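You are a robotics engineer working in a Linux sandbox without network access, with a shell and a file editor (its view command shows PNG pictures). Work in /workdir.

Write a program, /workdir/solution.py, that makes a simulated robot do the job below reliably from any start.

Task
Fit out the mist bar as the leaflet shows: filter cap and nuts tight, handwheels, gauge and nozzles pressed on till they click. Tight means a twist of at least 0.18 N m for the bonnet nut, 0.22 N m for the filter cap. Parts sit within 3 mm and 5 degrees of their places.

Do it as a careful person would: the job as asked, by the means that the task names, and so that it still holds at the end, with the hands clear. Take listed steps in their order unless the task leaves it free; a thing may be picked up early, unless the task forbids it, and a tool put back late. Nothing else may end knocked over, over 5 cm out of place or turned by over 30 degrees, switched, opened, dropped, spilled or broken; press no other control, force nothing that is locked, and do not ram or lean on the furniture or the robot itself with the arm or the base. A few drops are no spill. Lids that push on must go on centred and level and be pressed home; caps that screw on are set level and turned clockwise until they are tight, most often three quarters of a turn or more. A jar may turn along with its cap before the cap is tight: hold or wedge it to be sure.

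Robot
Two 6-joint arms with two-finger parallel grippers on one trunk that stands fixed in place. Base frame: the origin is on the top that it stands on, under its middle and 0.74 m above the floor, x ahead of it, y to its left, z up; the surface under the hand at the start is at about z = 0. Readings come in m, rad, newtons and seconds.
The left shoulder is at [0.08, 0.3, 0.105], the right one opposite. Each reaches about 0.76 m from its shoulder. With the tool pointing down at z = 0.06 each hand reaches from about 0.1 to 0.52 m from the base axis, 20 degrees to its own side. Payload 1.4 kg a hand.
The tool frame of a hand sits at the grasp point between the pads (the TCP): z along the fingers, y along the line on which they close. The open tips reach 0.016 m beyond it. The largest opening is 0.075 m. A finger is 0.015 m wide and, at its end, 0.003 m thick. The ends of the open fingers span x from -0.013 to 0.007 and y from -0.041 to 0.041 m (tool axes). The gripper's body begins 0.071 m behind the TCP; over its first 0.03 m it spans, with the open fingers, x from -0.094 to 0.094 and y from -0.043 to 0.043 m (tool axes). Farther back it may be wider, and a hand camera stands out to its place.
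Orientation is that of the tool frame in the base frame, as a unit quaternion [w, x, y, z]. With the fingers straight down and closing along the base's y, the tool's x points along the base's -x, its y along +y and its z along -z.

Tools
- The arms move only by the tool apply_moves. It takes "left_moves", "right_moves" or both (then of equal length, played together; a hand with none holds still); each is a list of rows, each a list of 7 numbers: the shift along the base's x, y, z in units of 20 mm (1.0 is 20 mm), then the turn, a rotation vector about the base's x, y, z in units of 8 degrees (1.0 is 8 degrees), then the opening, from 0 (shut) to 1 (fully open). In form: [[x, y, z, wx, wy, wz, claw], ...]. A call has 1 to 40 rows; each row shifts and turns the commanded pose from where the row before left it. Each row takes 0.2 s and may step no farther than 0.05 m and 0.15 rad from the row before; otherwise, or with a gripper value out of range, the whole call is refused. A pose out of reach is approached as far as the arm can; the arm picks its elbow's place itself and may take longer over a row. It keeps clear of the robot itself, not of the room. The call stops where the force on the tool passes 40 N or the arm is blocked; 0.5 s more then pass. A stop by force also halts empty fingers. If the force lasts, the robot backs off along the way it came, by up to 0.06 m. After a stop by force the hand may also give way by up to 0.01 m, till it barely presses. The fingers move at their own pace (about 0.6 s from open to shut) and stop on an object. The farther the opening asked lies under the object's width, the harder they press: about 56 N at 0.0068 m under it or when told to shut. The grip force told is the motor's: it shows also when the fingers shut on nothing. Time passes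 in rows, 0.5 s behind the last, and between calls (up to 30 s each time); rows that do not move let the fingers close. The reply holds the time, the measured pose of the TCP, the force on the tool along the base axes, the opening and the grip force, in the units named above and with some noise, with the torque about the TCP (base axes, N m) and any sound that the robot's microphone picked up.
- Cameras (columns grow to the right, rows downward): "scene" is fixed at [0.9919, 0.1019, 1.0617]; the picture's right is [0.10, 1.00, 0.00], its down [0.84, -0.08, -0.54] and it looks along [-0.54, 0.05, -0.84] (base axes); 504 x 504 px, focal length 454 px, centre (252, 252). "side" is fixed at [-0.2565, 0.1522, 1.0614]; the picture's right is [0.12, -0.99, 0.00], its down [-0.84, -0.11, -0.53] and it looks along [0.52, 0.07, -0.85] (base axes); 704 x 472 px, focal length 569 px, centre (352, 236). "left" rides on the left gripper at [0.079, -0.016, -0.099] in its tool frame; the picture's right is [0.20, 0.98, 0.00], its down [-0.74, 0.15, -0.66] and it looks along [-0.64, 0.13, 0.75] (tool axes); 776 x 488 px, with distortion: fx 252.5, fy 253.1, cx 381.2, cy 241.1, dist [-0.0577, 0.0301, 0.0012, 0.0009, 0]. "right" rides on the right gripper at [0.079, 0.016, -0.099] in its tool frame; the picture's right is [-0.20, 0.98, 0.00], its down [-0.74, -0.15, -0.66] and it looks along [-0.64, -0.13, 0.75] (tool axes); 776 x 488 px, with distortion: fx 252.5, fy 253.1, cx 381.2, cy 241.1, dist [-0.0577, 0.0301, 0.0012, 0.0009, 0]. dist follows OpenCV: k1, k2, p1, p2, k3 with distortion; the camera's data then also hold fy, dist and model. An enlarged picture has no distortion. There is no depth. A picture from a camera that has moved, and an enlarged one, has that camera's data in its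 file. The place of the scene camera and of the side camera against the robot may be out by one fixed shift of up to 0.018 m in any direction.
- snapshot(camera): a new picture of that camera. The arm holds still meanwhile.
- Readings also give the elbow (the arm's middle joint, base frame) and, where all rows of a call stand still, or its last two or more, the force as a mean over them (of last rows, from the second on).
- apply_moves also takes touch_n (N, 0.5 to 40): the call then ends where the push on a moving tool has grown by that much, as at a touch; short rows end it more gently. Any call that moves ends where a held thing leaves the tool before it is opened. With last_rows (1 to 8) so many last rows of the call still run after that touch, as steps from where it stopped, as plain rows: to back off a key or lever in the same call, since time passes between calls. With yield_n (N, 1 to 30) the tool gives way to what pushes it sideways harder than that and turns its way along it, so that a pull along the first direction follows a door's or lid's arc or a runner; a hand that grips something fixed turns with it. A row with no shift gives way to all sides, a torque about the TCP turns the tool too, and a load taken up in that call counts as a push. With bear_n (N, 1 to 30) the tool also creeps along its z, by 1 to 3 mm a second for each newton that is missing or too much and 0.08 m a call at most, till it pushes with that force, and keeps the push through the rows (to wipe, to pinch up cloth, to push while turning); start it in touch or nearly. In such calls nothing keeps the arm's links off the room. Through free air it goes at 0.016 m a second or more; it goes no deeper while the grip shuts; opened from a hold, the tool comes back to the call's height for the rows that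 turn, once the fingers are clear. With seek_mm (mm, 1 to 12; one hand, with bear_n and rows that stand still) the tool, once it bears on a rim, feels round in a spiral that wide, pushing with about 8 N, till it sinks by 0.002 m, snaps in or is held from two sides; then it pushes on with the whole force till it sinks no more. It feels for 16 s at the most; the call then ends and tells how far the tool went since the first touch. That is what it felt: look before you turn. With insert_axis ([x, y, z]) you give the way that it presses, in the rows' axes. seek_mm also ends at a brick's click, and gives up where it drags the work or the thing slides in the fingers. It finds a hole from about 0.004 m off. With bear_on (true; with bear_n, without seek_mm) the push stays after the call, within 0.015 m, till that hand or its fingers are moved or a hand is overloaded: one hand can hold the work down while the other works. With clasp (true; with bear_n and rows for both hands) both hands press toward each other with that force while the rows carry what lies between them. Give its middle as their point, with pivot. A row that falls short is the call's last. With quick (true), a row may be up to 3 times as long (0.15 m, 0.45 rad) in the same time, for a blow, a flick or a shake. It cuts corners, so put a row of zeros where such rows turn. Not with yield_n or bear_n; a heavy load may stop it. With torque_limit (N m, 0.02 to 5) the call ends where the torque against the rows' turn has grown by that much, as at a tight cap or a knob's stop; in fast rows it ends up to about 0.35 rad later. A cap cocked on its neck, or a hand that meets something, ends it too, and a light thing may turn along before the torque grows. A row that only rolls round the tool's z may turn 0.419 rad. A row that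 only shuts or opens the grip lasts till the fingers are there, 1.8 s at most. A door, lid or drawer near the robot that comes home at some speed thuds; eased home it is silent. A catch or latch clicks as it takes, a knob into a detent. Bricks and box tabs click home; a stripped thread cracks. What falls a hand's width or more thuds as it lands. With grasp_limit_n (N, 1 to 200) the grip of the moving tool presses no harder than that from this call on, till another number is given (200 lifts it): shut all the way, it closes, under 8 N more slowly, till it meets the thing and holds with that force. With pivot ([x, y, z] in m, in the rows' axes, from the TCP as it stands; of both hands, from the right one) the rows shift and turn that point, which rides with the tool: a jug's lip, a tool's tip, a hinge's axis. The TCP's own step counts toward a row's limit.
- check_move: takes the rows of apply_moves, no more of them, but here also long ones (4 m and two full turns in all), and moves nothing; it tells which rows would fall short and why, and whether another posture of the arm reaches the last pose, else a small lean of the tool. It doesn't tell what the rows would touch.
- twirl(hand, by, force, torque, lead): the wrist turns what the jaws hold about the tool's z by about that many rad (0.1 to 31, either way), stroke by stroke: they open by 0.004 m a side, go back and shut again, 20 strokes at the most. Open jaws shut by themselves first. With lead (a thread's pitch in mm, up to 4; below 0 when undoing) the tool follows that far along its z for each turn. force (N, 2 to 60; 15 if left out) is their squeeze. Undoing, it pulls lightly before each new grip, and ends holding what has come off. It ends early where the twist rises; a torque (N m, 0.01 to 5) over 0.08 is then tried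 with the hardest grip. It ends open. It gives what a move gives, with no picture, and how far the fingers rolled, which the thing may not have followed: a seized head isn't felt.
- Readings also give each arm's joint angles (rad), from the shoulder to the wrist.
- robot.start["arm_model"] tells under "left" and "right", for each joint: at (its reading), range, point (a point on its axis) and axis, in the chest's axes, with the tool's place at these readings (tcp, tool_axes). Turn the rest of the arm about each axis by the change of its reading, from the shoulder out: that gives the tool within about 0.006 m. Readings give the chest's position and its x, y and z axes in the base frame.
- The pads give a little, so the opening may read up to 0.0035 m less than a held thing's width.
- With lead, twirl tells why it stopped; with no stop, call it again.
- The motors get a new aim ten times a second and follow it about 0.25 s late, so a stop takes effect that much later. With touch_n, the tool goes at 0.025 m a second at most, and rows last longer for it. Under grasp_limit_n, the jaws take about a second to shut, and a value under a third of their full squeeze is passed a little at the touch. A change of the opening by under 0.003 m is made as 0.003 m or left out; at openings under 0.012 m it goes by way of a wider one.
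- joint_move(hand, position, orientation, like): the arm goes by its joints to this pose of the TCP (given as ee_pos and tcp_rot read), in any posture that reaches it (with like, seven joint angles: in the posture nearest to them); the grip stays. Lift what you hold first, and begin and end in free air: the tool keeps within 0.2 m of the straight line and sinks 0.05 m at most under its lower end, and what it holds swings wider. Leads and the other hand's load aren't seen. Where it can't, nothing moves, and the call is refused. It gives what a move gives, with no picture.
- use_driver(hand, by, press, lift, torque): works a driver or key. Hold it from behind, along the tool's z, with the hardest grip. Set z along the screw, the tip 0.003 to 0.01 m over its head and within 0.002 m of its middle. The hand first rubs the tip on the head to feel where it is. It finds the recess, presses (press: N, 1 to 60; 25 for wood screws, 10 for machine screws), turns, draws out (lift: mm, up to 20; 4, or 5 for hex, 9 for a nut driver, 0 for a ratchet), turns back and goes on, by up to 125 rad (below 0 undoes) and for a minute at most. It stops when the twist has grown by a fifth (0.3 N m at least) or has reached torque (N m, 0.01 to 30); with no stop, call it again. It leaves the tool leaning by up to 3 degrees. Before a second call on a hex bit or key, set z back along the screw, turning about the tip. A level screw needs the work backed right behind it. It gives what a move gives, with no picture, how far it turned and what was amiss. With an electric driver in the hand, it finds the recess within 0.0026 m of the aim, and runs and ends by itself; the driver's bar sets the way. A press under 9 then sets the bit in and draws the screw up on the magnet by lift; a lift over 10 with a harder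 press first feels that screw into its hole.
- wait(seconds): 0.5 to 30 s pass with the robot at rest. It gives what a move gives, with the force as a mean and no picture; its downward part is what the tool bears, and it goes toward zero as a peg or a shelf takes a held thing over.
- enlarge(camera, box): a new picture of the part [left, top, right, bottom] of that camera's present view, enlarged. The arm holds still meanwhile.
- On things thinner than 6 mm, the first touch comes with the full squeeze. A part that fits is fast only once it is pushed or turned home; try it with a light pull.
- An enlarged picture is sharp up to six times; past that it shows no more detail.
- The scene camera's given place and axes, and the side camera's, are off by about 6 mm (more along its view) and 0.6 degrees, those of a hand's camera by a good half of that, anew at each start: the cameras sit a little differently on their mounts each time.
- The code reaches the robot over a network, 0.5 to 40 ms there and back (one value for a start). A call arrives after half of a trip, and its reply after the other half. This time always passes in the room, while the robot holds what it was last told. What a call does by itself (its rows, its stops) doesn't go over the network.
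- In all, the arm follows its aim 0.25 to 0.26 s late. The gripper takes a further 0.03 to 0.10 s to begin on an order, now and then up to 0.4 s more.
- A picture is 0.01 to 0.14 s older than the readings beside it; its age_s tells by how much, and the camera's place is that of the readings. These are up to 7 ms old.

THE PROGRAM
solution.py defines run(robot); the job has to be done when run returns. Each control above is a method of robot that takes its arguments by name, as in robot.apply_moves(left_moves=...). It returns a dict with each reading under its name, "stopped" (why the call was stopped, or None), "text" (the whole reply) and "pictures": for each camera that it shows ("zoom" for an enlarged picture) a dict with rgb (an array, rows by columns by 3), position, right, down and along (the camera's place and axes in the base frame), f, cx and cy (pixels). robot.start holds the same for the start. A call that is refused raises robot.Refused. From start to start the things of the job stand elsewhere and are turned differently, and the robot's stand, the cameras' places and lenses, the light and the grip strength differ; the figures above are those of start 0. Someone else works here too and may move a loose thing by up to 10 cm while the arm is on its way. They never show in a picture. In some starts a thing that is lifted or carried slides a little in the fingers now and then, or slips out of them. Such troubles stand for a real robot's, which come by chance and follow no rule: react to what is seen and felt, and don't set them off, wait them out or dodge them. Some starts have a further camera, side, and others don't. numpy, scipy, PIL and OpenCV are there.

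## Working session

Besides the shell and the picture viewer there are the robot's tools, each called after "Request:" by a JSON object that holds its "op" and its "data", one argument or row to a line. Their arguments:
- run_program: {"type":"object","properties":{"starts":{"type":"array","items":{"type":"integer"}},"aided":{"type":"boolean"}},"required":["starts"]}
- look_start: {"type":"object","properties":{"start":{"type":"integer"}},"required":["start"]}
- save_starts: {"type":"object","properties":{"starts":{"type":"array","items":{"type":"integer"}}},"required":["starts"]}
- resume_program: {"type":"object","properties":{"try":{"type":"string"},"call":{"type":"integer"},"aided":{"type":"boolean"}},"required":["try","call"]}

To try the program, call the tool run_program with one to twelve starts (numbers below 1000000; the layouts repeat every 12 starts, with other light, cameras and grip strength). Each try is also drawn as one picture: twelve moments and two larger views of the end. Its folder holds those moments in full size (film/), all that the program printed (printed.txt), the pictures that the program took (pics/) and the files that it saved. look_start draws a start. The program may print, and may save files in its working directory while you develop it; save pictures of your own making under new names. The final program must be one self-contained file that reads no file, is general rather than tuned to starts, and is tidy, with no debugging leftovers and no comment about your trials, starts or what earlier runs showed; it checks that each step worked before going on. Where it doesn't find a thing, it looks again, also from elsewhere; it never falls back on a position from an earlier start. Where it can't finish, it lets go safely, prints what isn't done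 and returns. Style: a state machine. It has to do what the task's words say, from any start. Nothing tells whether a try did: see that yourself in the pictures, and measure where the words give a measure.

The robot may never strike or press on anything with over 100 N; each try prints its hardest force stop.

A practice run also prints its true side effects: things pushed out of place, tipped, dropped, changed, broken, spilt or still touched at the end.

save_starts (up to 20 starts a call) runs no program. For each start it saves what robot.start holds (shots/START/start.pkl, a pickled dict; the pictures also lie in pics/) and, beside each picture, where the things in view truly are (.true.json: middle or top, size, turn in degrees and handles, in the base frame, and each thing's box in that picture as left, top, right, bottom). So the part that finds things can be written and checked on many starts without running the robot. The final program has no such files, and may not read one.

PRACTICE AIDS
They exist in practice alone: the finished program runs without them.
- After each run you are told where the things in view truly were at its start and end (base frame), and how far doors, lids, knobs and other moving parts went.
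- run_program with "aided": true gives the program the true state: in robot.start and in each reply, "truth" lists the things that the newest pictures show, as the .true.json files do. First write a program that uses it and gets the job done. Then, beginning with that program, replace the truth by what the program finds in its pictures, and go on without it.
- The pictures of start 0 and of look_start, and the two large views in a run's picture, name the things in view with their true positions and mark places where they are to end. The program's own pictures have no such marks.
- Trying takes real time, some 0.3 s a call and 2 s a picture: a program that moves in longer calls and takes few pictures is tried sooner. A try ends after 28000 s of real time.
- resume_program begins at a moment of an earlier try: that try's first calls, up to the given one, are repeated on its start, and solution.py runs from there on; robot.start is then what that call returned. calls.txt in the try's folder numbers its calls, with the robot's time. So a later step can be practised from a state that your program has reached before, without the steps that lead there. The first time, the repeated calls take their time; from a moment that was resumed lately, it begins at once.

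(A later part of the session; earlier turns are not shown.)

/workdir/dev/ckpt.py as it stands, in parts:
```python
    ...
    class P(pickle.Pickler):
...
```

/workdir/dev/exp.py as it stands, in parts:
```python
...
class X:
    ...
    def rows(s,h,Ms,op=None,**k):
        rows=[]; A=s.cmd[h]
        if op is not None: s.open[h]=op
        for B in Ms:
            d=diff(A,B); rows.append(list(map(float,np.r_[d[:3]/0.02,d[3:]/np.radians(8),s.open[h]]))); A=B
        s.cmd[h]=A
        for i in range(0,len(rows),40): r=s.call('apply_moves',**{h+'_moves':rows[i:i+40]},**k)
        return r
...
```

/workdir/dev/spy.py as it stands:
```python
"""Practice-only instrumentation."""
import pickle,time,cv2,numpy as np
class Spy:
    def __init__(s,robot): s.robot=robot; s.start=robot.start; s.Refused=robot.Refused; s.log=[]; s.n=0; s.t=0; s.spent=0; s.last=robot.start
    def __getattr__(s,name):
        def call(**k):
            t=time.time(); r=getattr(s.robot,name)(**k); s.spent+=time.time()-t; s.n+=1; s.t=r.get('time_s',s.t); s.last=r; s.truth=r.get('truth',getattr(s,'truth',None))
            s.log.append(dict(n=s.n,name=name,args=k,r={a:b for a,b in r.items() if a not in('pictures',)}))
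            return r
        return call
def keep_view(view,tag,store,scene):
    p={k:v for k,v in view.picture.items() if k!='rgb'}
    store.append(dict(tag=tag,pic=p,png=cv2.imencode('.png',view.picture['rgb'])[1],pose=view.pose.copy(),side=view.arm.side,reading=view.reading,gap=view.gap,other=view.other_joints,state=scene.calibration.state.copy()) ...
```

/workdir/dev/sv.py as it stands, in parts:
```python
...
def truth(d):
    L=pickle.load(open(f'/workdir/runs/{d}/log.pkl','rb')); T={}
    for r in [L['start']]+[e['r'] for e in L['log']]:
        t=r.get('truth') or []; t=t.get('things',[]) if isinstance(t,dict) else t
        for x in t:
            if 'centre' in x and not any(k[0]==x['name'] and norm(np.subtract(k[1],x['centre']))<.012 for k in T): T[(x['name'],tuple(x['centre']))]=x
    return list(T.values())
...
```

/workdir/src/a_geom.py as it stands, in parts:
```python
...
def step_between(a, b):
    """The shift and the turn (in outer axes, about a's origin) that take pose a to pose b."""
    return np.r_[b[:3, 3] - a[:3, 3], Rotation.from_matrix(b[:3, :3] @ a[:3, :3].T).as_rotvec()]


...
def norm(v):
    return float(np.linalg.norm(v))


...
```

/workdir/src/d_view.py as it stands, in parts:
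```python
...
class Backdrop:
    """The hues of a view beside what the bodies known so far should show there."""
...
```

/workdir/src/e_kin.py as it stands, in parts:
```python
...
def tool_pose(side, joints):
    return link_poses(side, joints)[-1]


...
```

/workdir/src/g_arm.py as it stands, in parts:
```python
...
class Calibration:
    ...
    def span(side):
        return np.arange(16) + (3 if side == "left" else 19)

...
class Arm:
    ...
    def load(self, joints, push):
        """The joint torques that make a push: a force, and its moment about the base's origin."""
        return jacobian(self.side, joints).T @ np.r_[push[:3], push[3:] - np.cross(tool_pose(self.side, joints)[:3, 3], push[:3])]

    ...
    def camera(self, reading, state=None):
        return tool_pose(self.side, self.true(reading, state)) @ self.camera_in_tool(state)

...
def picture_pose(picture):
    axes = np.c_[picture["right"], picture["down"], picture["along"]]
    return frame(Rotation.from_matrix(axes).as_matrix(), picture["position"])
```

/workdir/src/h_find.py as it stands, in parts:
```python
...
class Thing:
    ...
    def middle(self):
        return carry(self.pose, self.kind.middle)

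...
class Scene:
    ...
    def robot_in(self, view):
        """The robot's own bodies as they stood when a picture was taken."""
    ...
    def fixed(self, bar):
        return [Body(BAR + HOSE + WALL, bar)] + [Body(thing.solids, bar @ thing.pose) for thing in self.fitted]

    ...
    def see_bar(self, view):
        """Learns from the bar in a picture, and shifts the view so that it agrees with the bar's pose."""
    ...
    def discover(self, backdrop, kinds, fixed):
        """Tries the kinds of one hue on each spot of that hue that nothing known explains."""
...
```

```bash
cd /workdir; cat dev/drive.py dev/lib.py dev/ckpt.py; cat dev/exp_ring.py; cat dev/exp_nut.py | head -70
```

```text
"""Practice driver: checkpoints and logs around the state machine."""
import lib,ckpt,time,traceback,os,glob
from lib import *
from spy import Spy,keep_view
def drive(robot,resume=None,stop=None,setup=None,views=False):
    R=Spy(robot); DBG.spy=R; DBG.log=open('log.txt','w'); t0=time.time(); store=[]
    if resume:
        job,name,R.n=ckpt.load(resume,R)
        for a in job.scene.arms:
            if a.side+'_ee_pos' in robot.start: a.take(robot.start)
    else: job,name=Job(R),'look_round'
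    if views:
        look=lib.Scene.look
        def look2(s,arm,points=None,margin=.01):
            v=look(s,arm,points,margin); keep_view(v,'full' if points is None else 'zoom',store,s); store[-1]['n']=R.n; return v
        lib.Scene.look=look2
    if setup: name=setup(job) or name
    state=getattr(job,name)
    try:
        while state:
            name=state.__name__; ckpt.save((job,name,R.n),f'c{R.n:04d}_{name}.pkl'); note('>',name)
            if stop and stop(job,name): break
            state=state()
    except Exception:
        note(traceback.format_exc()); print(traceback.format_exc()[-600:])
    finally:
        note('real',round(time.time()-t0),'robot',round(R.spent),'cpu',round(time.process_time()))
        pickle.dump(dict(views=store,log=R.log,start=robot.start,state=job.scene.calibration.state),open('log.pkl','wb'))
import glob,sys,pickle,os
os.environ['OMP_NUM_THREADS']=os.environ['OPENBLAS_NUM_THREADS']='1'
sys.path[:0]=['/workdir/dev','/workdir']
class DBG: log=None; spy=None; shots=[]; n=0
def note(*a):
    if DBG.log:
        f=lambda x: np.array2string(np.round(x,1),separator=' ',max_line_width=200).replace('  ',' ').replace('  ',' ').replace('[ ','[') if isinstance(x,np.ndarray) else f'{x:.3g}' if isinstance(x,float) else str(x)
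        DBG.log.write(f'{DBG.spy.n} t{DBG.spy.t:.0f} '+' '.join(map(f,a))+'\n'); DBG.log.flush()
def shot(view,tag,bodies=(),others=()):
    if DBG.log:
        im=view.picture['rgb'][:,:,::-1].copy()
        for b in bodies:
            for p in Outline(view,b,list(others),7.0).pixels: cv2.circle(im,tuple(int(v) for v in p*8),9,(255,0,255),-1,cv2.LINE_AA,3)
        cv2.putText(im,f'{DBG.spy.n} {tag}',(5,22),0,.8,(0,0,255),2); cv2.imwrite(f's{DBG.spy.n:04d}_{tag}.jpg',im)
for _f in sorted(glob.glob('/workdir/src/*.py')): exec(compile(open(_f).read(),_f,'exec'))
cv2.setNumThreads(1)
np.set_printoptions(precision=4,suppress=True,linewidth=170)
def truth_of(job):
    """true place of the listed thing of the moved kind that is nearest to the seat: in the bar frame against the seat's xy"""
    T=DBG.spy and getattr(DBG.spy,'truth',None); m=job.move
    if not T or not m.seat: return ''
    if isinstance(T,dict): T=T.get('things',[])
    key=m.thing.kind.name.split()[-1]; c=[t for t in T if key in t['name'] and 'centre' in t]
    if not c: return ''
    at=(job.scene.bar@m.seat.pose)[:3,3]; g=lambda t: np.array(t['centre'])
    t=min(c,key=lambda t:norm(g(t)[:2]-at[:2]))
    if norm(g(t)[:2]-at[:2])>.03: return ''
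    return 'TRUE %s z%s yaw %s tilt %s'%(np.round(((g(t)-at)@job.scene.bar[:3,:3])[:2]*1e3),np.round(np.array(t.get('foot_top_z',[0]))*1e3),t.get('yaw'),t.get('tilt'))
"""Pickles job state, keeping the identity of module constants."""
import pickle,lib,numpy as np
def table():
    t={}
    for k in lib.FIXTURES+lib.PARTS: t['k'+k.name]=k; t['s'+k.name]=k.solids
    for i,st in enumerate(lib.STEPS):
        for j,s in enumerate(st): t[f'seat{i}{j}']=s
    return t
def save(obj,path):
    ids={id(v):k for k,v in table().items()}
    class P(pickle.Pickler):
        def persistent_id(s,o):
            if id(o) in ids: return ids[id(o)]
            if type(o).__name__=='Spy' or getattr(o,'__name__','')=='Fake': return 'robot'
            if isinstance(o,lib.View) or (callable(o) and type(o).__name__=='function' and '<locals>' in o.__qualname__): return 'none'
            if isinstance(o,np.ndarray) and o.dtype==np.uint8 and o.ndim==3: return 'img%d,%d'%o.shape[:2]
            if isinstance(o,lib.Grasps): return 'g'+[k.name for k in lib.PARTS if lib.grasps_of(k) is o][0]
    P(open(path,'wb')).dump(obj)
def load(path,robot=None):
    t=table()
    class U(pickle.Unpickler):
        def persistent_load(s,k):
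            if k=='robot': return robot
            if k=='none': return None
            if k.startswith('img'): return np.zeros((*map(int,k[3:].split(',')),3),np.uint8)
            if k[0]=='g': return lib.grasps_of(t['k'+k[1:]])
            return t[k]
    return U(open(path,'rb')).load()
import sys; sys.path.insert(0,'/workdir/dev')
from drive import *
def wall(tilt,side,depth):
    R=rot_y(math.pi+tilt); pts=np.concatenate([np.linspace(a,b,60) for a,b in zip(PAD,np.roll(PAD,-1,0))]); p=np.c_[pts[:,0],0*pts[:,0],pts[:,1]]@R
    low=p[:,2].min(); x=p[p[:,2]<low+depth,0]
    return frame(R,R@np.array([(x.min()+x.max())/2,side*.0247,low+depth-.006])), (x.max()-x.min())/2, R@np.array([(x.min()+x.max())/2,0,low])
def experiment(self):
    sc=self.scene; ring=self.move.thing
    def tr(): return [(t['centre'],t['tilt'],t['foot_top_z']) for t in (DBG.spy.truth or []) if 'ring' in t['name']]
    for tilt,force in ((45,25),(45,8),(25,25),(45,60)):
        best=None
        for arm in sc.arms:
            for side in (1,-1):
                it,half,tip=wall(tilt*DEG,side,.0055)
                tools=frames(turns(2,SPINS),ring.pose[:3,3]+.01*UP)@inverse(it)
                c=tool_costs(Room(sc,arm,[ring]),tools,.009,RISE)+6*tools[:,2,1]**2+(side*SIDES[arm.side]>0)*.5
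                if best is None or c.min()<best[0]: best=(c.min(),arm,it,half,tip,tools[c.argmin()],side)
        c,arm,it,half,tip,tool,side=best; note('VARIANT',tilt,force,arm.side,side,'cost',c,'half',half*1e3)
        if not np.isfinite(c): continue
        self.park(sc.other(arm)); arm.opening=.0085; Y=-side*tool[:3,1]
        if not self.hover(arm,shifted(tool,.02*UP)): note('no way'); continue
        def where(): c=carry(arm.pose,tip)-ring.pose[:3,3]*[1,1,0]; return np.array([c@Y,c@np.cross(UP,Y),c[2]])*1e3
        def show(tag,m=.04,keep=True):
            v=sc.look(arm,carry(arm.pose,tip)-.015*Y,m); keep and shot(v,tag); note(tag,'gap',arm.gap*1e3,arm.reply[arm.side+'_grasp_force'],where(),tr()); return v
        for k in range(2):
            v=show('over',keep=k); ring.pose[2,3]=.028; b=ring.pose[:3,3].copy(); ok=[sc.measure(v,ring,sc.robot_in(v)+sc.beside(ring)) for _ in range(3)]; note('measured',ok,(ring.pose[:3,3]-b)*1e3)
            tool=frame(tool[:3,:3],ring.pose[:3,3])@frame(None,-it[:3,3])
            if k==0: arm.go(shifted(tool,.0095*UP),.01,rest=3)
        arm.nudge(tip,ring.pose[:3,3]*[1,1,0]+.0255*Y+.033*UP,.0004); note('nudged',where())
        arm.dip(tip,carry(arm.pose,tip)[2]-.026); show('dipped')
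        for i in range(3):
            if carry(arm.pose,tip)[2]<.0295: break
            arm.go(shifted(arm.pose,.001*Y-.001*UP),.004,free=False,push=pushing(carry(arm.pose,tip),2.5)); show('slid',keep=False)
        arm.grip(0,grasp_limit_n=force); show('shut')
        for i in range(4):
            arm.go(shifted(arm.pose,(.004,.004,.005,.02)[i]*UP),.004,free=False); show('up',.05,keep=i in(1,3))
            if arm.gap<.002: break
        else: break
        arm.grip(.02); arm.go(shifted(arm.pose,.03*UP))
Job.experiment=experiment
def run(robot): drive(robot,resume='/workdir/runs/018_start6/c0095_grasp.pkl',setup=lambda job:'experiment',stop=lambda j,n:n=='bring')
import sys; sys.path.insert(0,'/workdir/dev')
from drive import *
def experiment(self):
    move=self.move; arm=move.arm; axis=frame(None,self.goal()[:3,3]); level=self.foot()[2]
    def path(angle):
        a=np.linspace(0,-angle,2+int(abs(angle)/(2*DEG)))
        return solve_joints(arm.side,axis@frames(turns(2,a),np.zeros(3))@inverse(axis)@self.tool_for(level))[0]
    def spin(): p=inverse(axis)@arm.pose; return math.atan2(p[1,1],p[0,1])
    def rep(tag):
        sc=self.scene; v=sc.look(arm,carry(self.goal(),(0,0,.01)),.035); shot(v,tag.split()[0])
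        note(tag,'spin',spin()/DEG,'foot',self.foot()[:3]*1e3,'ex',round(arm.exerted()[5],2),'read',arm.wrench[3:]*100,'gap',arm.gap*1e3,arm.heard,truth_of(self))
    def back(force):
        arm.follow(free=False); arm.grip(move.put.opening); arm.follow((path(-self.room_to_turn(-1)),FAST)); arm.grip(0,grasp_limit_n=force)
    arm.grip(move.put.opening); arm.go(self.tool_for(level)); back(15)
    for i in range(9):
        a=self.room_to_turn(1); ok=arm.follow((path(a),.03),free=False,torque_limit=.25); rep('stroke %.0f %s'%(a/DEG,ok))
        if not ok: break
        level-=.001; back(15)
    for force,limit in ((15,.25),(15,.5),(30,.5),(30,.8),(60,1.2),(60,2)):
        back(force); ok=arm.follow((path(40*DEG),.01),free=False,torque_limit=limit); rep('try %s %s %s'%(force,limit,ok))
Job.experiment=experiment
def run(robot): drive(robot,resume='/workdir/runs/018_start6/c0353_screw.pkl',setup=lambda job:'experiment')
```

```bash
cd /workdir; cat src/a_geom.py | head -90; cat src/e_kin.py; grep -n "def \|^class " src/b_solids.py src/d_view.py
```

```text
import copy
import functools
import itertools
import math

import cv2
import numpy as np
from scipy.spatial import ConvexHull
from scipy.spatial.transform import Rotation

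MM = 1e-3
DEG = math.pi / 180
UP = np.array([0.0, 0.0, 1.0])


# ---------------------------------------------------------------- geometry

def rot_x(a):
    c, s = math.cos(a), math.sin(a)
    return np.array([[1, 0, 0], [0, c, -s], [0, s, c]])


def rot_y(a):
    c, s = math.cos(a), math.sin(a)
    return np.array([[c, 0, s], [0, 1, 0], [-s, 0, c]])


def rot_z(a):
    c, s = math.cos(a), math.sin(a)
    return np.array([[c, -s, 0], [s, c, 0], [0, 0, 1]])


def rot_vec(v):
    return cv2.Rodrigues(np.asarray(v, float))[0]


def frame(rot=None, at=(0, 0, 0)):
    pose = np.eye(4)
    pose[:3, 3] = at
    if rot is not None:
        pose[:3, :3] = rot
    return pose


def inverse(pose):
    return frame(pose[:3, :3].T, -pose[:3, :3].T @ pose[:3, 3])


def carry(pose, points):
    return np.asarray(points) @ pose[:3, :3].T + pose[:3, 3]


def shifted(pose, by):
    return frame(pose[:3, :3], pose[:3, 3] + by)


def step_between(a, b):
    """The shift and the turn (in outer axes, about a's origin) that take pose a to pose b."""
    return np.r_[b[:3, 3] - a[:3, 3], Rotation.from_matrix(b[:3, :3] @ a[:3, :3].T).as_rotvec()]


def stepped(pose, step):
    return frame(rot_vec(step[3:]) @ pose[:3, :3], pose[:3, 3] + step[:3])


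def norm(v):
    return float(np.linalg.norm(v))


def unit(v):
    return np.asarray(v, float) / max(norm(v), 1e-12)


def angle_between(a, b):
    return math.acos(np.clip(unit(a) @ unit(b), -1, 1))


def turn_onto(a, b):
    """The least rotation that takes direction a to direction b."""
    axis = np.cross(a, b)
    if norm(axis) < 1e-9:
        axis = np.cross(a, [0.3, 0.5, 0.8])
    return rot_vec(unit(axis) * angle_between(a, b))


def wrap(a):
    return (a + math.pi) % (2 * math.pi) - math.pi


# ---------------------------------------------------------------- the arm's build

SIDES = {"left": 1.0, "right": -1.0}
LINKS = np.array([[0.06, 0.3, 0.105], [0.02, 0, 0], [0, 0, 0.264], [-0.06, 0, 0.245], [0, 0, 0.0741], [0, 0, 0]])
AXES = (2, 1, 1, 1, 0, 2)
TCP = np.array([0.044, 0, 0.1661])
MASSES = (None, (1.47, (0, 0, 0.13)), (0.98, (-0.05, 0, 0.12)), (0.47, (0, 0, 0.05)), (0.4, (0, 0, 0)), (0.8, (0.009, 0, 0.066)))
LOWEST = np.array([-2.55, -1.5, 0.42, -1.49, -1.49, -2.0])
HIGHEST = np.array([2.55, 2.0, 3.0, 1.49, 1.49, 2.0])


def turns(axis, angles):
    """Rotations about one of the three axes, for an array of angles."""
    angles = np.asarray(angles, float)
    rot = np.zeros(angles.shape + (3, 3))
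    i, j = (axis + 1) % 3, (axis + 2) % 3
    rot[..., axis, axis] = 1
    rot[..., i, i] = rot[..., j, j] = np.cos(angles)
    rot[..., j, i] = np.sin(angles)
    rot[..., i, j] = -rot[..., j, i]
    return rot


def frames(rots, ats):
    poses = np.zeros(np.broadcast_shapes(np.shape(rots)[:-2], np.shape(ats)[:-1]) + (4, 4))
    poses[..., :3, :3], poses[..., :3, 3], poses[..., 3, 3] = rots, ats, 1
    return poses


def shoulder(side):
    return LINKS[0] * [1, SIDES[side], 1]


def link_poses(side, joints):
    """The poses of the six links and of the tool, for one set of joint angles or many."""
    poses = [frames(turns(2, joints[..., 0]), shoulder(side))]
    for i in range(1, 6):
        poses.append(poses[-1] @ frames(turns(AXES[i], joints[..., i]), LINKS[i]))
    return poses + [poses[-1] @ frame(None, TCP)]


def tool_pose(side, joints):
    return link_poses(side, joints)[-1]


def jacobian(side, joints):
    poses = link_poses(side, joints)
    axes = np.array([pose[:3, axis] for pose, axis in zip(poses, AXES)])
    return np.c_[np.cross(axes, [poses[-1][:3, 3] - pose[:3, 3] for pose in poses[:6]]), axes].T


def gravity(side, joints):
    """The torque that the arm's own weight puts on each joint."""
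    poses, torques, weight, moment = link_poses(side, joints), np.zeros(6), 0.0, np.zeros(3)
    for i in range(5, 0, -1):
        weight, moment = weight + 9.81 * MASSES[i][0], moment + 9.81 * MASSES[i][0] * carry(poses[i], MASSES[i][1])
        torques[i] = np.cross(UP, moment - weight * poses[i][:3, 3]) @ poses[i][:3, AXES[i]]
    return torques


def solve_joints(side, poses):
    """The joint angles for tool poses, and how far inside the joints' ranges they are (below 0: out of reach)."""
    rot = poses[..., :3, :3]
    wrist = poses[..., :3, 3] - rot @ TCP - shoulder(side)
    swing = np.arctan2(wrist[..., 1], wrist[..., 0])
    rest = turns(2, -swing) @ rot
    pitch = np.arctan2(rest[..., 0, 2], rest[..., 2, 2]) % (2 * math.pi)
    out = np.hypot(wrist[..., 0], wrist[..., 1]) - LINKS[1, 0] - LINKS[4, 2] * np.sin(pitch)
    up = wrist[..., 2] - LINKS[4, 2] * np.cos(pitch)
    upper, fore = LINKS[2, 2], norm(LINKS[3])
    cosine = (out * out + up * up - upper ** 2 - fore ** 2) / (2 * upper * fore)
    bend = np.arccos(np.clip(cosine, -1, 1))
    lift = np.arctan2(out, up) - np.arctan2(fore * np.sin(bend), upper + fore * np.cos(bend))
    elbow = bend + math.atan2(-LINKS[3, 0], LINKS[3, 2])
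    joints = np.stack([swing, lift, elbow, pitch - lift - elbow, np.arcsin(np.clip(-rest[..., 1, 2], -1, 1)),
                       np.arctan2(rest[..., 1, 0], rest[..., 1, 1])], -1)
    return joints, np.minimum(joints - LOWEST, HIGHEST - joints).min(-1) - np.maximum(np.abs(cosine) - 1, 0)
src/b_solids.py:25:class Lathe:
src/b_solids.py:29:    def __init__(self, outline, pose=None):
src/b_solids.py:45:    def moved(self, pose):
src/b_solids.py:50:    def hit(self, eye, rays):
src/b_solids.py:67:    def contours(self, eye):
src/b_solids.py:84:    def skin(self, spacing):
src/b_solids.py:96:class Hull:
src/b_solids.py:99:    def __init__(self, corners, paint, pose=None):
src/b_solids.py:110:    def hit(self, eye, rays):
src/b_solids.py:117:    def contours(self, eye):
src/b_solids.py:122:    def skin(self, spacing):
src/b_solids.py:131:class Body:
src/b_solids.py:134:    def __init__(self, solids, pose):
src/b_solids.py:138:class Skin:
src/b_solids.py:141:    def __init__(self, solids, spacing):
src/b_solids.py:150:def block(x, y, z, paint):
src/b_solids.py:154:def rod(radius, start, end, paint):
src/b_solids.py:161:def at_mm(x, y, z=0.0):
src/d_view.py:5:class View:
src/d_view.py:8:    def __init__(self, picture, pose):
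src/d_view.py:15:    def rgb(self):
src/d_view.py:18:    def project(self, points):
src/d_view.py:22:    def rays(self, pixels):
src/d_view.py:26:    def on_level(self, pixels, height):
src/d_view.py:30:    def shows(self, pixels, rim=3):
src/d_view.py:33:    def read(self, pixels, image=None):
src/d_view.py:38:    def cast(self, pixels, bodies):
src/d_view.py:56:def hues_of(rgb):
src/d_view.py:69:class Backdrop:
src/d_view.py:74:    def __init__(self, view, bodies):
src/d_view.py:80:    def add(self, body, kind):
src/d_view.py:90:    def rate(self, skin, poses):
src/d_view.py:107:    def area(self, skin, pose):
src/d_view.py:111:    def slide(self, skin, pose, reach, turn=0.0, about=(0, 0, 0)):
src/d_view.py:120:    def spots(self, hue, least):
src/d_view.py:138:class Outline:
src/d_view.py:141:    def __init__(self, view, body, others, spacing=5.0):
src/d_view.py:160:    def response(self, before, after):
src/d_view.py:169:    def best_shift(self, view, reach):
src/d_view.py:180:    def search(self, view, reach):
src/d_view.py:196:def contours_of(body, eye):
src/d_view.py:206:class Fit:
src/d_view.py:212:    def __init__(self, view, body, others, doubt, reach, guess=None):
src/d_view.py:236:    def solve(self, view, moving, start, firmness, outline, offset, weight, spread):
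src/d_view.py:252:def doubt_of(shift, turn):
src/d_view.py:256:def doubt_about(axes, body, shift, turn):
```

```bash
cd /workdir; cat dev/spy.py dev/rep.py dev/sv.py dev/sv2.py; sed -n 1,55p src/d_view.py
```

```text
"""Practice-only instrumentation."""
import pickle,time,cv2,numpy as np
class Spy:
    def __init__(s,robot): s.robot=robot; s.start=robot.start; s.Refused=robot.Refused; s.log=[]; s.n=0; s.t=0; s.spent=0; s.last=robot.start
    def __getattr__(s,name):
        def call(**k):
            t=time.time(); r=getattr(s.robot,name)(**k); s.spent+=time.time()-t; s.n+=1; s.t=r.get('time_s',s.t); s.last=r; s.truth=r.get('truth',getattr(s,'truth',None))
            s.log.append(dict(n=s.n,name=name,args=k,r={a:b for a,b in r.items() if a not in('pictures',)}))
            return r
        return call
def keep_view(view,tag,store,scene):
    p={k:v for k,v in view.picture.items() if k!='rgb'}
    store.append(dict(tag=tag,pic=p,png=cv2.imencode('.png',view.picture['rgb'])[1],pose=view.pose.copy(),side=view.arm.side,reading=view.reading,gap=view.gap,other=view.other_joints,state=scene.calibration.state.copy()))
from barmodel import *
import json,time
class Fake:
    class Refused(Exception): pass
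def load(d):
    L=pickle.load(open(f'/workdir/runs/{d}/log.pkl','rb')); Fake.start=L['start']; sc=Scene(Fake); sc.calibration.state=L['state'].copy(); V=[]
    for e in L['views']:
        v=View(dict(e['pic'],rgb=cv2.imdecode(e['png'],1)),e['pose']); v.arm=sc.arms[e['side']=='right']; v.reading=e['reading']; v.gap=e['gap']; v.other_joints=e['other']; v.tag=e['tag']; v.e=e; V.append(v)
    return L,sc,V
def bgr(v): return v.picture['rgb'][:,:,::-1].copy()
import os; os.environ['OMP_NUM_THREADS']=os.environ['OPENBLAS_NUM_THREADS']='1'
from rep import *
import ckpt
def truth(d):
    L=pickle.load(open(f'/workdir/runs/{d}/log.pkl','rb')); T={}
    for r in [L['start']]+[e['r'] for e in L['log']]:
        t=r.get('truth') or []; t=t.get('things',[]) if isinstance(t,dict) else t
        for x in t:
            if 'centre' in x and not any(k[0]==x['name'] and norm(np.subtract(k[1],x['centre']))<.012 for k in T): T[(x['name'],tuple(x['centre']))]=x
    return list(T.values())
def job_of(s,run='033'):
    job,_,n=ckpt.load(sorted(glob.glob(f'/workdir/runs/{run}_start{s}/c*_choose.pkl'))[0],Fake); return job
def match(t,x): return t.kind.name.split()[-1] in x['name'] and (t.kind not in(BLUE,ORANGE) or t.kind.name.split()[0] in x['name']) and norm(t.middle-x['centre'])<.02
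def judge(sc,T):
    errs=[norm(t.middle-x['centre']) for t in sc.loose for x in T if match(t,x)]
    miss=[x['name'].split()[-1]+str(np.round(x['centre'],2)) for x in T if not any(match(t,x) for t in sc.loose)]
    extra=[t for t in sc.loose if not any(match(t,x) for x in T) and (len(sc.all_of(t.kind))>t.kind.count or sum(t.kind.name.split()[-1] in x['name'] and (t.kind not in(BLUE,ORANGE) or t.kind.name.split()[0] in x['name']) for x in T)>=t.kind.count)]
    odd=[t for t in sc.loose if t not in extra and t.kind in PARTS and (t.pose[2,2]<.7 and t.kind not in(BLUE,ORANGE) or t.middle[2]>{RING:.036}.get(t.kind,t.kind.middle[2]+.004 if not t.lying else .014))]
    f=lambda t:f"{t.kind.name.split()[-1]}{np.round(t.middle,3)}{'L' if t.lying else 'U' if t.pose[2,2]>0 else 'D'}s{t.sightings}"
    short=[k.name.split()[-1] for k in FIXTURES+PARTS if len(sc.all_of(k))<k.count]
    return f"nT {len(T)} err {np.round(np.percentile(errs,[50,100])*1e3)} short {short} miss {miss} extra {[f(t) for t in extra]} odd {[f(t) for t in odd]}".replace("'","").replace('  ',' '),extra+odd
if __name__=='__main__':
    for s in range(12,24): print(s,judge(job_of(s).scene,truth(f'033_start{s}'))[0])
    print({x['name'] for s in range(12,24) for x in truth(f'033_start{s}')})
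from sv import *
import lib
def replay(s,crops,trace=None):
    d=f'033_start{s}'; L,sc,V=load(d); T=truth(d); t0=time.time(); cur=[None]; meas=sc.measure
    def m2(view,thing,others):
        ok=meas(view,thing,others)
        if ok and not hasattr(thing,'born'): thing.born=(view,thing.pose.copy(),cur[0])
        return ok
    sc.measure=m2; hist=[]
    F=[v for v in V if v.tag=='full']; F=F[[v.tag for v in V].index('zoom')-1:]
    for v in F[:10]: sc.see_bar(v); sc.notice(v,(FIXTURES,))
    for i,v in enumerate(F):
        cur[0]=i; sc.see_bar(v); sc.notice(v); hist.append(sum(min(len(sc.all_of(k)),k.count) for k in PARTS+FIXTURES))
        if trace: trace(sc,i,v)
    txt,bad=judge(sc,T); print(s,'t%.0f'%(time.time()-t0),hist[9::3],txt,flush=True)
    for t in bad:
        v,pose,i=t.born; crops.append(crop(v,t.kind,pose,f'{s} {t.kind.name[-6:]} v{i} s{t.sightings}'))
    return sc,F
def crop(v,kind,pose,txt,px=150):
    im=overlay(v,[Outline(v,Body(kind.solids,pose),[],4)]); (u,w),=v.project(carry(pose,kind.middle))[0]; r=int(np.clip(1.5*kind.reach*v.f/max(v.project(carry(pose,kind.middle))[1][0],.01),30,300))
    im=cv2.resize(cv2.getRectSubPix(im,(2*r,2*r),(float(u),float(w))),(px,px),interpolation=cv2.INTER_AREA); cv2.putText(im,txt,(2,12),0,.42,(0,0,255)); return im
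def one(s):
    crops=[]; sc,F=replay(s,crops); del sc.measure
    for t in sc.loose: t.__dict__.pop('born',None)
    ckpt.save(sc,f'/workdir/dev/scene{s%12}.pkl'); return crops
if __name__=='__main__':
    import multiprocessing as mp
    with mp.Pool(2) as P: crops=sum(P.map(one,[int(a) for a in sys.argv[1:]] or range(12,24),1),[])
    os.path.exists('/workdir/v/m.png') and os.remove('/workdir/v/m.png')
    if crops: mont(crops[:40],9,'/workdir/v/m.png')


# ---------------------------------------------------------------- pictures

class View:
    """An undistorted picture and the pose of the camera that took it."""

    def __init__(self, picture, pose):
        self.picture = picture
        self.height, self.width = picture["rgb"].shape[:2]
        self.f, self.centre = picture["f"], np.array([picture["cx"], picture["cy"]]) - 0.5
        self.pose = pose

    def rgb(self):
        return self.picture["rgb"].astype(np.float32)

    def project(self, points):
        local = carry(inverse(self.pose), np.atleast_2d(points))
        return local[:, :2] / np.maximum(local[:, 2:], 1e-3) * self.f + self.centre, local[:, 2]

    def rays(self, pixels):
        local = np.c_[(np.atleast_2d(pixels) - self.centre) / self.f, np.ones(len(np.atleast_2d(pixels)))]
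        return local / np.linalg.norm(local, axis=1)[:, None] @ self.pose[:3, :3].T

    def on_level(self, pixels, height):
        rays = self.rays(pixels)
        return self.pose[:3, 3] + rays * ((height - self.pose[2, 3]) / np.minimum(rays[:, 2], -1e-3))[:, None]

    def shows(self, pixels, rim=3):
        return ((pixels > rim) & (pixels < np.array([self.width, self.height]) - 1 - rim)).all(-1)

    def read(self, pixels, image=None):
        grid = pixels.reshape(len(pixels), -1, 2).astype(np.float32)
        found = cv2.remap(self.rgb if image is None else image, grid, None, cv2.INTER_LINEAR, borderMode=cv2.BORDER_REPLICATE)
        return found.reshape(*pixels.shape[:-1], -1)

    def cast(self, pixels, bodies):
        """Distance, paint and number of the body that each pixel should show (-1 for the table)."""
        rays, eye = self.rays(pixels), self.pose[:3, 3]
        run = np.where(rays[:, 2] < -0.02, -eye[2] / np.minimum(rays[:, 2], -0.02), 9.0)
        paint, owner = np.where(run < 9, PAINT["table"], PAINT["unknown"]), np.full(len(rays), -1)
        for number, body in enumerate(bodies):
            for solid in body.solids:
                pose = body.pose @ solid.pose
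                toward = carry(pose, solid.middle) - eye
                near = np.flatnonzero(rays @ toward >= math.sqrt(max(toward @ toward - solid.reach ** 2, 0)) - (norm(toward) < solid.reach))
                if len(near):
                    far, painted = solid.hit((eye - pose[:3, 3]) @ pose[:3, :3], rays[near] @ pose[:3, :3])
                    first = far < run[near] + 8 * MM * (owner[near] < 0)
                    near = near[first]
                    run[near], paint[near], owner[near] = far[first], painted[first], number
        return run, paint, owner
```

```bash
cd /workdir/dev; cat > t40.py <<'E'
from sv import *
import sys
for s in map(int,sys.argv[1:]):
    L,sc,V=load(f'033_start{s}')
    print('start',s)
    for a in sc.arms: print(a.side,np.round(sc.calibration.state[sc.calibration.span(a.side)]*1e3,1))
    out=[]
    for i,v in enumerate(V):
        if v.tag!='full': continue
        a=v.arm; d=step_between(tool_pose(a.side,v.reading)@a.mount,picture_pose(v.picture))
        out.append('%d%s %.1f/%.0f'%(i,a.side[0],norm(d[:3])*1e3,norm(d[3:])*1e3))
    print(' | '.join(out))
E
python t40.py 18 12 21
```

```text
start 18
left [ 11.9  14.8  -1.4 -14.7  25.3  22.4   1.4  -2.6  -1.6  -0.3   4.6  -1.3   1.2   0.7   6.6   6. ]
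right [-31.4  -9.5  11.1 -11.4 -23.4  75.5   0.8   4.3   4.    4.8  -3.5  -0.1   1.5   0.5   5.6   2.2]
0l 0.5/3 | 1r 0.4/6 | 2r 0.5/5 | 4r 0.5/5 | 6r 1.2/6 | 8r 0.2/5 | 9r 0.4/3 | 10r 1.8/6 | 11r 0.5/4 | 12l 1.3/6 | 14l 1.2/5 | 16l 2.2/6 | 18l 2.6/6 | 19r 1.5/6 | 20r 1.2/6 | 21l 1.0/4 | 22l 1.2/7 | 23l 2.7/4 | 24r 0.6/9 | 25r 1.8/2 | 26l 0.7/3
start 12
left [-4.3 -3.9  8.1 -9.9 -9.3 70.3  2.2 -1.4 -8.5 -4.6  2.2  1.1  0.6  0.3  2.3 12.4]
right [ 5.1  1.2 -8.1  3.7 19.9 13.2 -0.9 -3.1  7.7 -6.1  5.6 -3.6  2.1  1.2  4.9  2.8]
0l 0.8/3 | 1r 0.4/2 | 2l 3.5/6 | 4l 2.7/5 | 6l 0.9/7 | 8l 1.2/7 | 9l 1.5/5 | 10l 2.8/7 | 11l 2.9/6 | 12r 1.0/4 | 14r 1.4/4 | 16r 1.8/5 | 18l 1.5/5 | 19l 1.2/4 | 20r 0.7/6 | 21l 3.9/5 | 22l 1.4/6 | 23l 3.5/5 | 24l 3.9/5 | 25l 1.3/7 | 26r 1.7/2
start 21
left [ 19.   -1.4  18.   32.8  13.  -28.6  -1.3  -1.6   6.1  -4.3   2.6  -1.9   0.5  -0.3  -1.4   8.1]
right [ 24.9  -6.3   9.5 -13.9  28.4  -8.6   0.5   3.6   0.1   3.8  -1.8  -4.7   0.6   0.9   2.8   9.7]
0l 1.0/5 | 1r 0.5/4 | 2l 2.2/4 | 4l 1.1/5 | 6l 1.5/2 | 8l 2.2/4 | 9l 1.4/6 | 10l 3.2/1 | 11l 0.9/6 | 12r 1.0/4 | 14r 1.2/3 | 16r 0.9/3 | 18l 1.9/4 | 19l 1.5/3 | 20r 0.5/7 | 21l 3.0/6 | 22l 2.0/5 | 23r 0.7/1 | 24l 1.0/6 | 25l 0.9/3 | 26r 0.8/7
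```

```bash
cd /workdir/dev; sed -n 56,260p ../src/d_view.py
```

```text
def hues_of(rgb):
    """The hue of each pixel, once the table's colour has been brought to its usual one."""
    r, g, b = np.moveaxis(rgb, -1, 0)
    table = (g > 1.05 * r) & (g > 1.05 * b) & (b > 0.6 * g) & (g > 70)
    tone = np.median(rgb[table][::7], 0) if table.mean() > 0.04 else np.array([143, 168, 134])
    h, s, v = np.moveaxis(cv2.cvtColor((rgb * ([152, 180, 143] / tone)).astype(np.float32), cv2.COLOR_RGB2HSV), -1, 0)
    rules = [("green", (h > 105) & (h < 175) & (s > 0.36) & (v > 40)), ("table", (h > 72) & (h < 160) & (s > 0.1) & (v > 60)),
             ("blue", (h > 200) & (h < 245) & (s > 0.42) & (v > 70)), ("red", ((h > 340) | (h < 11)) & (s > 0.35) & (v > 60)),
             ("orange", (h < 32) & (s > 0.55) & (v > 60)), ("yellow", (h < 72) & (s > 0.55) & (v > 50)),
             ("wood", (h < 50) & (s > 0.25) & (v > 70)), ("yellow", (h < 72) & (s > 0.3) & (v > 70)), ("dark", v < 115), ("grey", v < 185)]
    return np.select([rule for _, rule in rules], [HUES.index(hue) for hue, _ in rules], HUES.index("white"))


class Backdrop:
    """The hues of a view beside what the bodies known so far should show there."""

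    GRAIN = 3

    def __init__(self, view, bodies):
        self.view, self.hues = view, hues_of(view.rgb)
        columns, rows = (np.arange(-(-size // self.GRAIN)) * self.GRAIN + 1.0 for size in (view.width, view.height))
        self.pixels = np.stack(np.meshgrid(columns, rows), -1)
        self.far, self.paint, _ = (a.reshape(self.pixels.shape[:2]) for a in view.cast(self.pixels.reshape(-1, 2), bodies))

    def add(self, body, kind):
        (middle,), (depth,) = self.view.project(carry(body.pose, kind.middle))
        size = 2.5 * kind.reach * self.view.f / max(depth - kind.reach, 1e-3)
        near = np.nonzero((np.abs(self.pixels - middle) < size).all(-1))
        if len(near[0]):
            far, paint, owner = self.view.cast(self.pixels[near], [body])
            first = (owner == 0) & (far < self.far[near] + 5 * MM)
            near = tuple(index[first] for index in near)
            self.far[near], self.paint[near] = far[first], paint[first]

    def rate(self, skin, poses):
        """For each pose of a skin: how much better it would explain the picture (as an area), how well its hues agree
        (up to 1), and which share of it is in sight."""
        eye = self.view.pose[:3, 3]
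        local = np.einsum("nji,nj->ni", poses[:, :3, :3], eye - poses[:, :3, 3])
        far = np.linalg.norm(local[:, None] - skin.points, axis=-1)
        area = np.maximum(local @ skin.faces.T - (skin.points * skin.faces).sum(1), 0) / far
        points = skin.points @ np.swapaxes(poses[:, :3, :3], 1, 2) + poses[:, None, :3, 3]
        pixels, depth = self.view.project(points.reshape(-1, 3))
        shown = (self.view.shows(pixels, 0) & (depth > 0.02)).reshape(area.shape)
        u, v = np.moveaxis(np.where(shown[..., None], pixels.reshape(*area.shape, 2) + 0.5, 0).astype(int), -1, 0)
        cell, hues = (v // self.GRAIN, u // self.GRAIN), self.hues[v, u]
        seen = area * (shown & (far < self.far[cell] + 8 * MM))
        agree = (seen * LIKENESS[skin.paint, hues]).sum(1)
        gain = (agree - (seen * LIKENESS[self.paint[cell], hues]).sum(1)) / 2
        return gain, agree / (seen.sum(1) + 1e-12), seen.sum(1) / (area.sum(1) + 1e-12)

    def area(self, skin, pose):
        toward = unit((self.view.pose[:3, 3] - carry(pose, skin.points[0])) @ pose[:3, :3])
        return np.maximum(skin.faces @ toward, 0).sum()

    def slide(self, skin, pose, reach, turn=0.0, about=(0, 0, 0)):
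        """Slides and turns a pose on its level to where it explains the picture best."""
        moves = np.array(list(itertools.product((0, -1, 1, -2, 2), (0, -1, 1, -2, 2), (0, -1, 1) if turn else (0,)))) / [2, 2, 1]
        for share in (1, 0.5, 0.25, 0.12):
            rots, pivot = turns(2, moves[:, 2] * turn * share), carry(pose, about)
            poses = frames(rots, pivot - rots @ pivot + moves * [1, 1, 0] * reach * share) @ pose
            pose = poses[np.argmax(self.rate(skin, poses)[0])]
        return pose

    def spots(self, hue, least):
        """The pixel, the half width and the place of each unexplained spot of a hue that is at least that wide."""
        strange = (LIKENESS[self.paint, hue] < 0).astype(np.uint8)
        strange = cv2.erode(strange, np.ones((2, 2), np.uint8)).repeat(self.GRAIN, 0).repeat(self.GRAIN, 1)
        mask = ((self.hues == hue) & strange[:self.view.height, :self.view.width]).astype(np.uint8)
        inside = cv2.distanceTransform(cv2.morphologyEx(mask, cv2.MORPH_CLOSE, np.ones((3, 3), np.uint8)), cv2.DIST_L2, 3)
        count, labels, boxes, _ = cv2.connectedComponentsWithStats((inside > 1).astype(np.uint8))
        for label in range(1, count):
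            left, top, width, height = boxes[label, :4]
            box = np.s_[top:top + height, left:left + width]
            v, u = np.add(np.unravel_index(np.argmax(inside[box] * (labels[box] == label)), (height, width)), (top, left))
            far = self.far[v // self.GRAIN, u // self.GRAIN]
            place = self.view.pose[:3, 3] + self.view.rays([u, v])[0] * far
            size = inside[v, u] * self.view.project(place)[1][0] / self.view.f
            if size > least and far < 0.75:
                yield np.array([u, v], float), size, place


class Outline:
    """The edges that a body should show in a view: where they are and how the colour changes across them."""

    def __init__(self, view, body, others, spacing=5.0):
        points, tangents = contours_of(body, view.pose[:3, 3])
        pixels, depth = view.project(points)
        along = view.project(points + tangents * 0.1)[0] - pixels
        length = np.maximum(np.linalg.norm(along, axis=1), 1e-9)
        stride = np.clip(np.round(spacing / (10 * length)), 1, 6).astype(int)
        index = np.flatnonzero(view.shows(pixels) & (depth > 0.02) & (np.arange(len(points)) % stride == 0))
        across = along[index, ::-1] * [1, -1] / length[index, None]
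        run, paint, owner = view.cast(np.r_[pixels[index] - 0.7 * across, pixels[index] + 0.7 * across], [body] + others)
        run, paint, owner = run.reshape(2, -1), paint.reshape(2, -1), owner.reshape(2, -1)
        far = np.linalg.norm(points[index] - view.pose[:3, 3], axis=1)
        slack = 1.5 * MM + 3 * far / view.f
        seen = (owner == 0).any(0) & ((run > far - slack - 4 * MM * (owner == 0)) | (owner < 0)).all(0)
        change = PALETTE[paint[1]] - PALETTE[paint[0]]
        keep = seen & (np.linalg.norm(change, axis=1) > 35) & (paint != PAINT["unknown"]).all(0)
        self.index, self.across, self.change, self.paint = index[keep], across[keep], change[keep], paint[:, keep]
        self.points, self.pixels = points[self.index], pixels[self.index]
        self.weight = np.minimum(10 * length[self.index] * stride[self.index] / spacing, 1.0)

    def response(self, before, after):
        """How well a step between two colours agrees with the change expected at each point (0 to 1)."""
        shape = (len(self.change),) + (1,) * (before.ndim - 2) + (3,)
        expected = self.change.reshape(shape)
        size = np.linalg.norm(expected, axis=-1)
        step = after - before
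        agree = np.maximum((step * expected).sum(-1) / size, 0)
        return agree ** 3 / np.maximum((step * step).sum(-1), 1) / size

    def best_shift(self, view, reach):
        """The shift in the picture, within a reach in pixels, at which the outline as a whole fits best."""
        step = max(1.0, reach / 12)
        image = cv2.GaussianBlur(view.rgb, (0, 0), 0.7 * step)
        span = np.arange(-12, 13) * step
        shifts = np.stack(np.meshgrid(span, span), -1).reshape(-1, 2)
        shifts = shifts[np.linalg.norm(shifts, axis=1) <= reach]
        at, across = self.pixels[:, None] + shifts, self.across[:, None] * (1 + step)
        fit = np.minimum(self.response(view.read(at - across, image), view.read(at + across, image)), 0.6)
        return shifts[np.argmax(self.weight @ fit * (1 - 0.15 * (shifts ** 2).sum(1) / reach ** 2))]

    def search(self, view, reach):
        """How far across the outline the picture's edge lies at each point, and how clear it is."""
        span = np.arange(-math.ceil(reach) - 2, math.ceil(reach) + 3)
        at = self.pixels[:, None] + self.across[:, None] * span[:, None]
        side = self.across[:, None, ::-1] * [1, -1]
        line = (view.read(at) + view.read(at + side) + view.read(at - side)) / 3
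        fit = self.response(line[:, :-2], line[:, 2:])
        inner = fit[:, 1:-1]
        peaks = np.where((inner >= fit[:, :-2]) & (inner > fit[:, 2:]), np.minimum(inner, 0.5), 0)
        best = np.argmax(peaks * np.exp(-0.5 * (span[2:-2] / reach) ** 2), axis=1)
        rows = np.arange(len(best))
        a, b, c = fit[rows, best], fit[rows, best + 1], fit[rows, best + 2]
        offset = span[2:-2][best] + np.clip(0.5 * (a - c) / np.minimum(a - 2 * b + c, -1e-6), -0.5, 0.5)
        return offset, np.clip((peaks[rows, best] - 0.06) / 0.14, 0, 1)


def contours_of(body, eye):
    points, tangents = [], []
    for solid in body.solids:
        pose = body.pose @ solid.pose
        p, t = solid.contours((eye - pose[:3, 3]) @ pose[:3, :3])
        points.append(carry(pose, p))
        tangents.append(t @ pose[:3, :3].T)
    return np.concatenate(points), np.concatenate(tangents)


class Fit:
    """Moves a body till its outline lies on the picture's edges. `doubt` is the covariance of its
    pose beforehand (shift, then turn about its origin). Gives the pose, the share of the outline
    that was found (`match`) and what the picture alone tells about the pose (`knowledge`, an
    information matrix, and `evidence`, its product with the step from the pose beforehand)."""

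    def __init__(self, view, body, others, doubt, reach, guess=None):
        self.pose, self.match, self.points, self.knowledge = body.pose, 0.0, 0, np.zeros((6, 6))
        self.evidence = np.zeros(6)
        moving, firmness = Body(body.solids, body.pose if guess is None else guess), np.linalg.inv(doubt)
        outline = Outline(view, moving, others)
        if len(outline.index) < 8:
            return
        scale = view.f / np.median(view.project(outline.points)[1])
        pixels = max(reach * scale, 2.0)
        if pixels > 5:
            offset = outline.across @ outline.best_shift(view, pixels)
            self.solve(view, moving, body.pose, firmness, outline, offset, outline.weight, 2.0)
            pixels = max(pixels / 2.5, 4.0)
        for size in (pixels, pixels * 0.7, max(pixels * 0.4, 2.5), 2.5, 2.0):
            outline = Outline(view, moving, others)
            if len(outline.index) < 8:
                return
            offset, clear = outline.search(view, size)
            left = self.solve(view, moving, body.pose, firmness, outline, offset, clear * outline.weight, max(size / 3, 0.7))
        good = clear * (np.abs(left) < max(1.2, 0.5 * MM * scale))
        self.pose, self.points = moving.pose, float(outline.weight @ good)
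        self.match = self.points / outline.weight.sum()
        self.outline, self.left, self.clear = outline, left, clear

    def solve(self, view, moving, start, firmness, outline, offset, weight, spread):
        pixels, depth = view.project(outline.points)
        pull = np.c_[outline.across, -((pixels - view.centre) * outline.across).sum(1) / view.f]
        pull = pull * (view.f / depth)[:, None] @ view.pose[:3, :3].T
        slope = np.c_[pull, np.cross(outline.points - moving.pose[:3, 3], pull)]
        done, step = step_between(start, moving.pose), np.zeros(6)
        trust = weight / max(1.0, math.sqrt(weight.sum() / 20)) / max(spread, 0.15 * MM * view.f / np.median(depth)) ** 2
        for _ in range(5):
            robust = trust / (1 + ((offset - slope @ step) / spread) ** 2) ** 1.5
            self.knowledge = slope.T @ (slope * robust[:, None])
            step = np.linalg.solve(self.knowledge + firmness, slope.T @ (robust * offset) - firmness @ done)
        self.evidence = (self.knowledge + firmness) @ (done + step)
        moving.pose = stepped(moving.pose, step)
        return offset - slope @ step


def doubt_of(shift, turn):
    return np.diag(np.r_[np.broadcast_to(shift, 3), np.broadcast_to(turn, 3)] ** 2)


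def doubt_about(axes, body, shift, turn):
    """The doubt of a body's pose that may shift along the axes of some frame and turn about them."""
    rot = axes[:3, :3]
    spread = np.block([[rot, np.cross(rot.T, body[:3, 3] - axes[:3, 3]).T], [np.zeros((3, 3)), rot]])
    return spread @ doubt_of(shift, turn) @ spread.T
```

```bash
cd /workdir/dev; cat > t41.py <<'E'
from sv import *
import sys
def one(s):
    d=f'033_start{s}'; L,sc,V=load(d); T=truth(d)
    F=[v for v in V if v.tag=='full']; F=F[[v.tag for v in V].index('zoom')-1:]
    first=F[0].arm; rows=[]; kinds={}
    for i,v in enumerate(F):
        keep=sc.calibration.state.copy(),sc.calibration.doubt.copy()
        sc.calibration.doubt=sc.calibration.doubt*.02
        fit=sc.see_bar(v); sc.calibration.state,sc.calibration.doubt=keep
        slip=step_between(v.pose,v.arm.camera(v.reading))
        v.pose=v.arm.camera(v.reading); P=[]; 
        for k in (WHEEL,CARTRIDGE,NUT,SCREEN):
            b=Backdrop(v,sc.robot_in(v)+sc.fixed(sc.bar)); sc.loose=[]; sc.discover(b,[k],sc.robot_in(v)+sc.fixed(sc.bar))
            for t in sc.loose:
                c=[x for x in T if k.name.split()[-1] in x['name']]; x=min(c,key=lambda x:norm(t.middle-x['centre']),default=None)
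                if x and norm(t.middle-x['centre'])<.035: P.append(np.r_[x['centre'][:2],t.middle[:2]])
        sc.loose=[]; rows.append((i,v.arm is first,fit is not None,np.array(P).reshape(-1,4),slip))
    A=np.concatenate([r[3] for r in rows if r[1]])
    J=lambda p: np.stack([np.c_[np.ones(len(p)),np.zeros(len(p)),-p[:,1]],np.c_[np.zeros(len(p)),np.ones(len(p)),p[:,0]]],1).reshape(-1,3)
    g=np.linalg.lstsq(J(A),(A[:,2:]-A[:,:2]).ravel(),rcond=None)[0]
    e=lambda p: np.median(np.linalg.norm(p[:,2:]-p[:,:2]-(J(p)@g).reshape(-1,2),axis=1))*1e3 if len(p) else -1
    return f'{s} gauge {np.round(g*1e3)} first '+' '.join('%.0f'%e(r[3]) for r in rows if r[1])+' second '+' '.join('%.0f%s(%d)'%(e(r[3]),'b'*r[2],len(r[3])) for r in rows if not r[1])
import multiprocessing as mp
with mp.Pool(2) as P: print('\n'.join(P.map(one,range(12,24),1)))
E
time python t41.py
```

```text
12 gauge [-2.  3. -2.] first 3 1 1 1 2 2 2 1 3 3 3 2 3 3 second 1b(9) 2b(8) 2b(3) 13b(7) 10b(7)
13 gauge [ 4. -2.  1.] first 3 1 2 6 2 1 1 -1 -1 1 1 2 second 2b(3) 2b(7) 3b(3) 25(1) 7b(3) 4b(5) 8b(4)
14 gauge [-9. -1.  3.] first 1 2 1 2 1 3 2 2 1 2 2 1 second 3b(5) 3b(5) 3b(3) 4b(5) 5b(7) 6(2) 5b(3)
15 gauge [-9.  1. -9.] first -1 2 1 1 4 2 3 1 1 2 3 1 1 second 2b(3) 1b(3) 1b(1) -1(0) 6(1) 3b(4)
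16 gauge [  3.  -1. -13.] first 3 3 2 3 4 3 2 2 -1 4 1 -1 4 second 2b(5) 2b(6) 2b(5) 3(1) 4b(3) 1b(3)
17 gauge [  4.   0. -15.] first 2 1 3 -1 -1 1 1 1 2 3 second 2b(7) 3b(7) 2b(4) 10b(2) 1b(7) 2b(1) 2(1) 2b(7) 4b(2)
18 gauge [  6.   5. -24.] first 4 2 4 2 1 1 1 2 -1 2 1 second 2b(8) 2b(3) 3b(4) -1(0) 8b(2) 22b(4) -1b(0) 11b(1)
19 gauge [-2.  0.  6.] first 2 2 -1 2 1 -1 2 4 -1 4 3 2 2 second 2b(5) 1b(5) 0b(3) 2b(3) 5(5) 2b(3)
20 gauge [  1.   2. -14.] first 2 2 2 3 1 1 1 1 2 4 2 1 1 second 2b(1) 1b(3) 3b(4) 1b(3) 7(2) -1(0)
21 gauge [-4. -3. 18.] first 2 1 2 3 3 2 1 3 3 2 -1 2 3 second 1b(5) 2b(9) 2b(3) 3b(7) 2b(5) 3b(8)
22 gauge [-5. -6.  7.] first 2 2 1 7 5 2 1 2 1 3 2 second 2b(7) 3b(2) 2b(7) 2b(5) -1(0) 3b(4) 4(7) -1(0)
23 gauge [ -7.   1. -19.] first 2 3 2 4 11 6 2 2 3 2 second 3b(6) 2b(6) 2b(2) 8b(3) -1(0) -1b(0) 2b(7) 1b(6) -1b(0)
real	1m17.205s
user	2m29.382s
sys	0m1.183s
```

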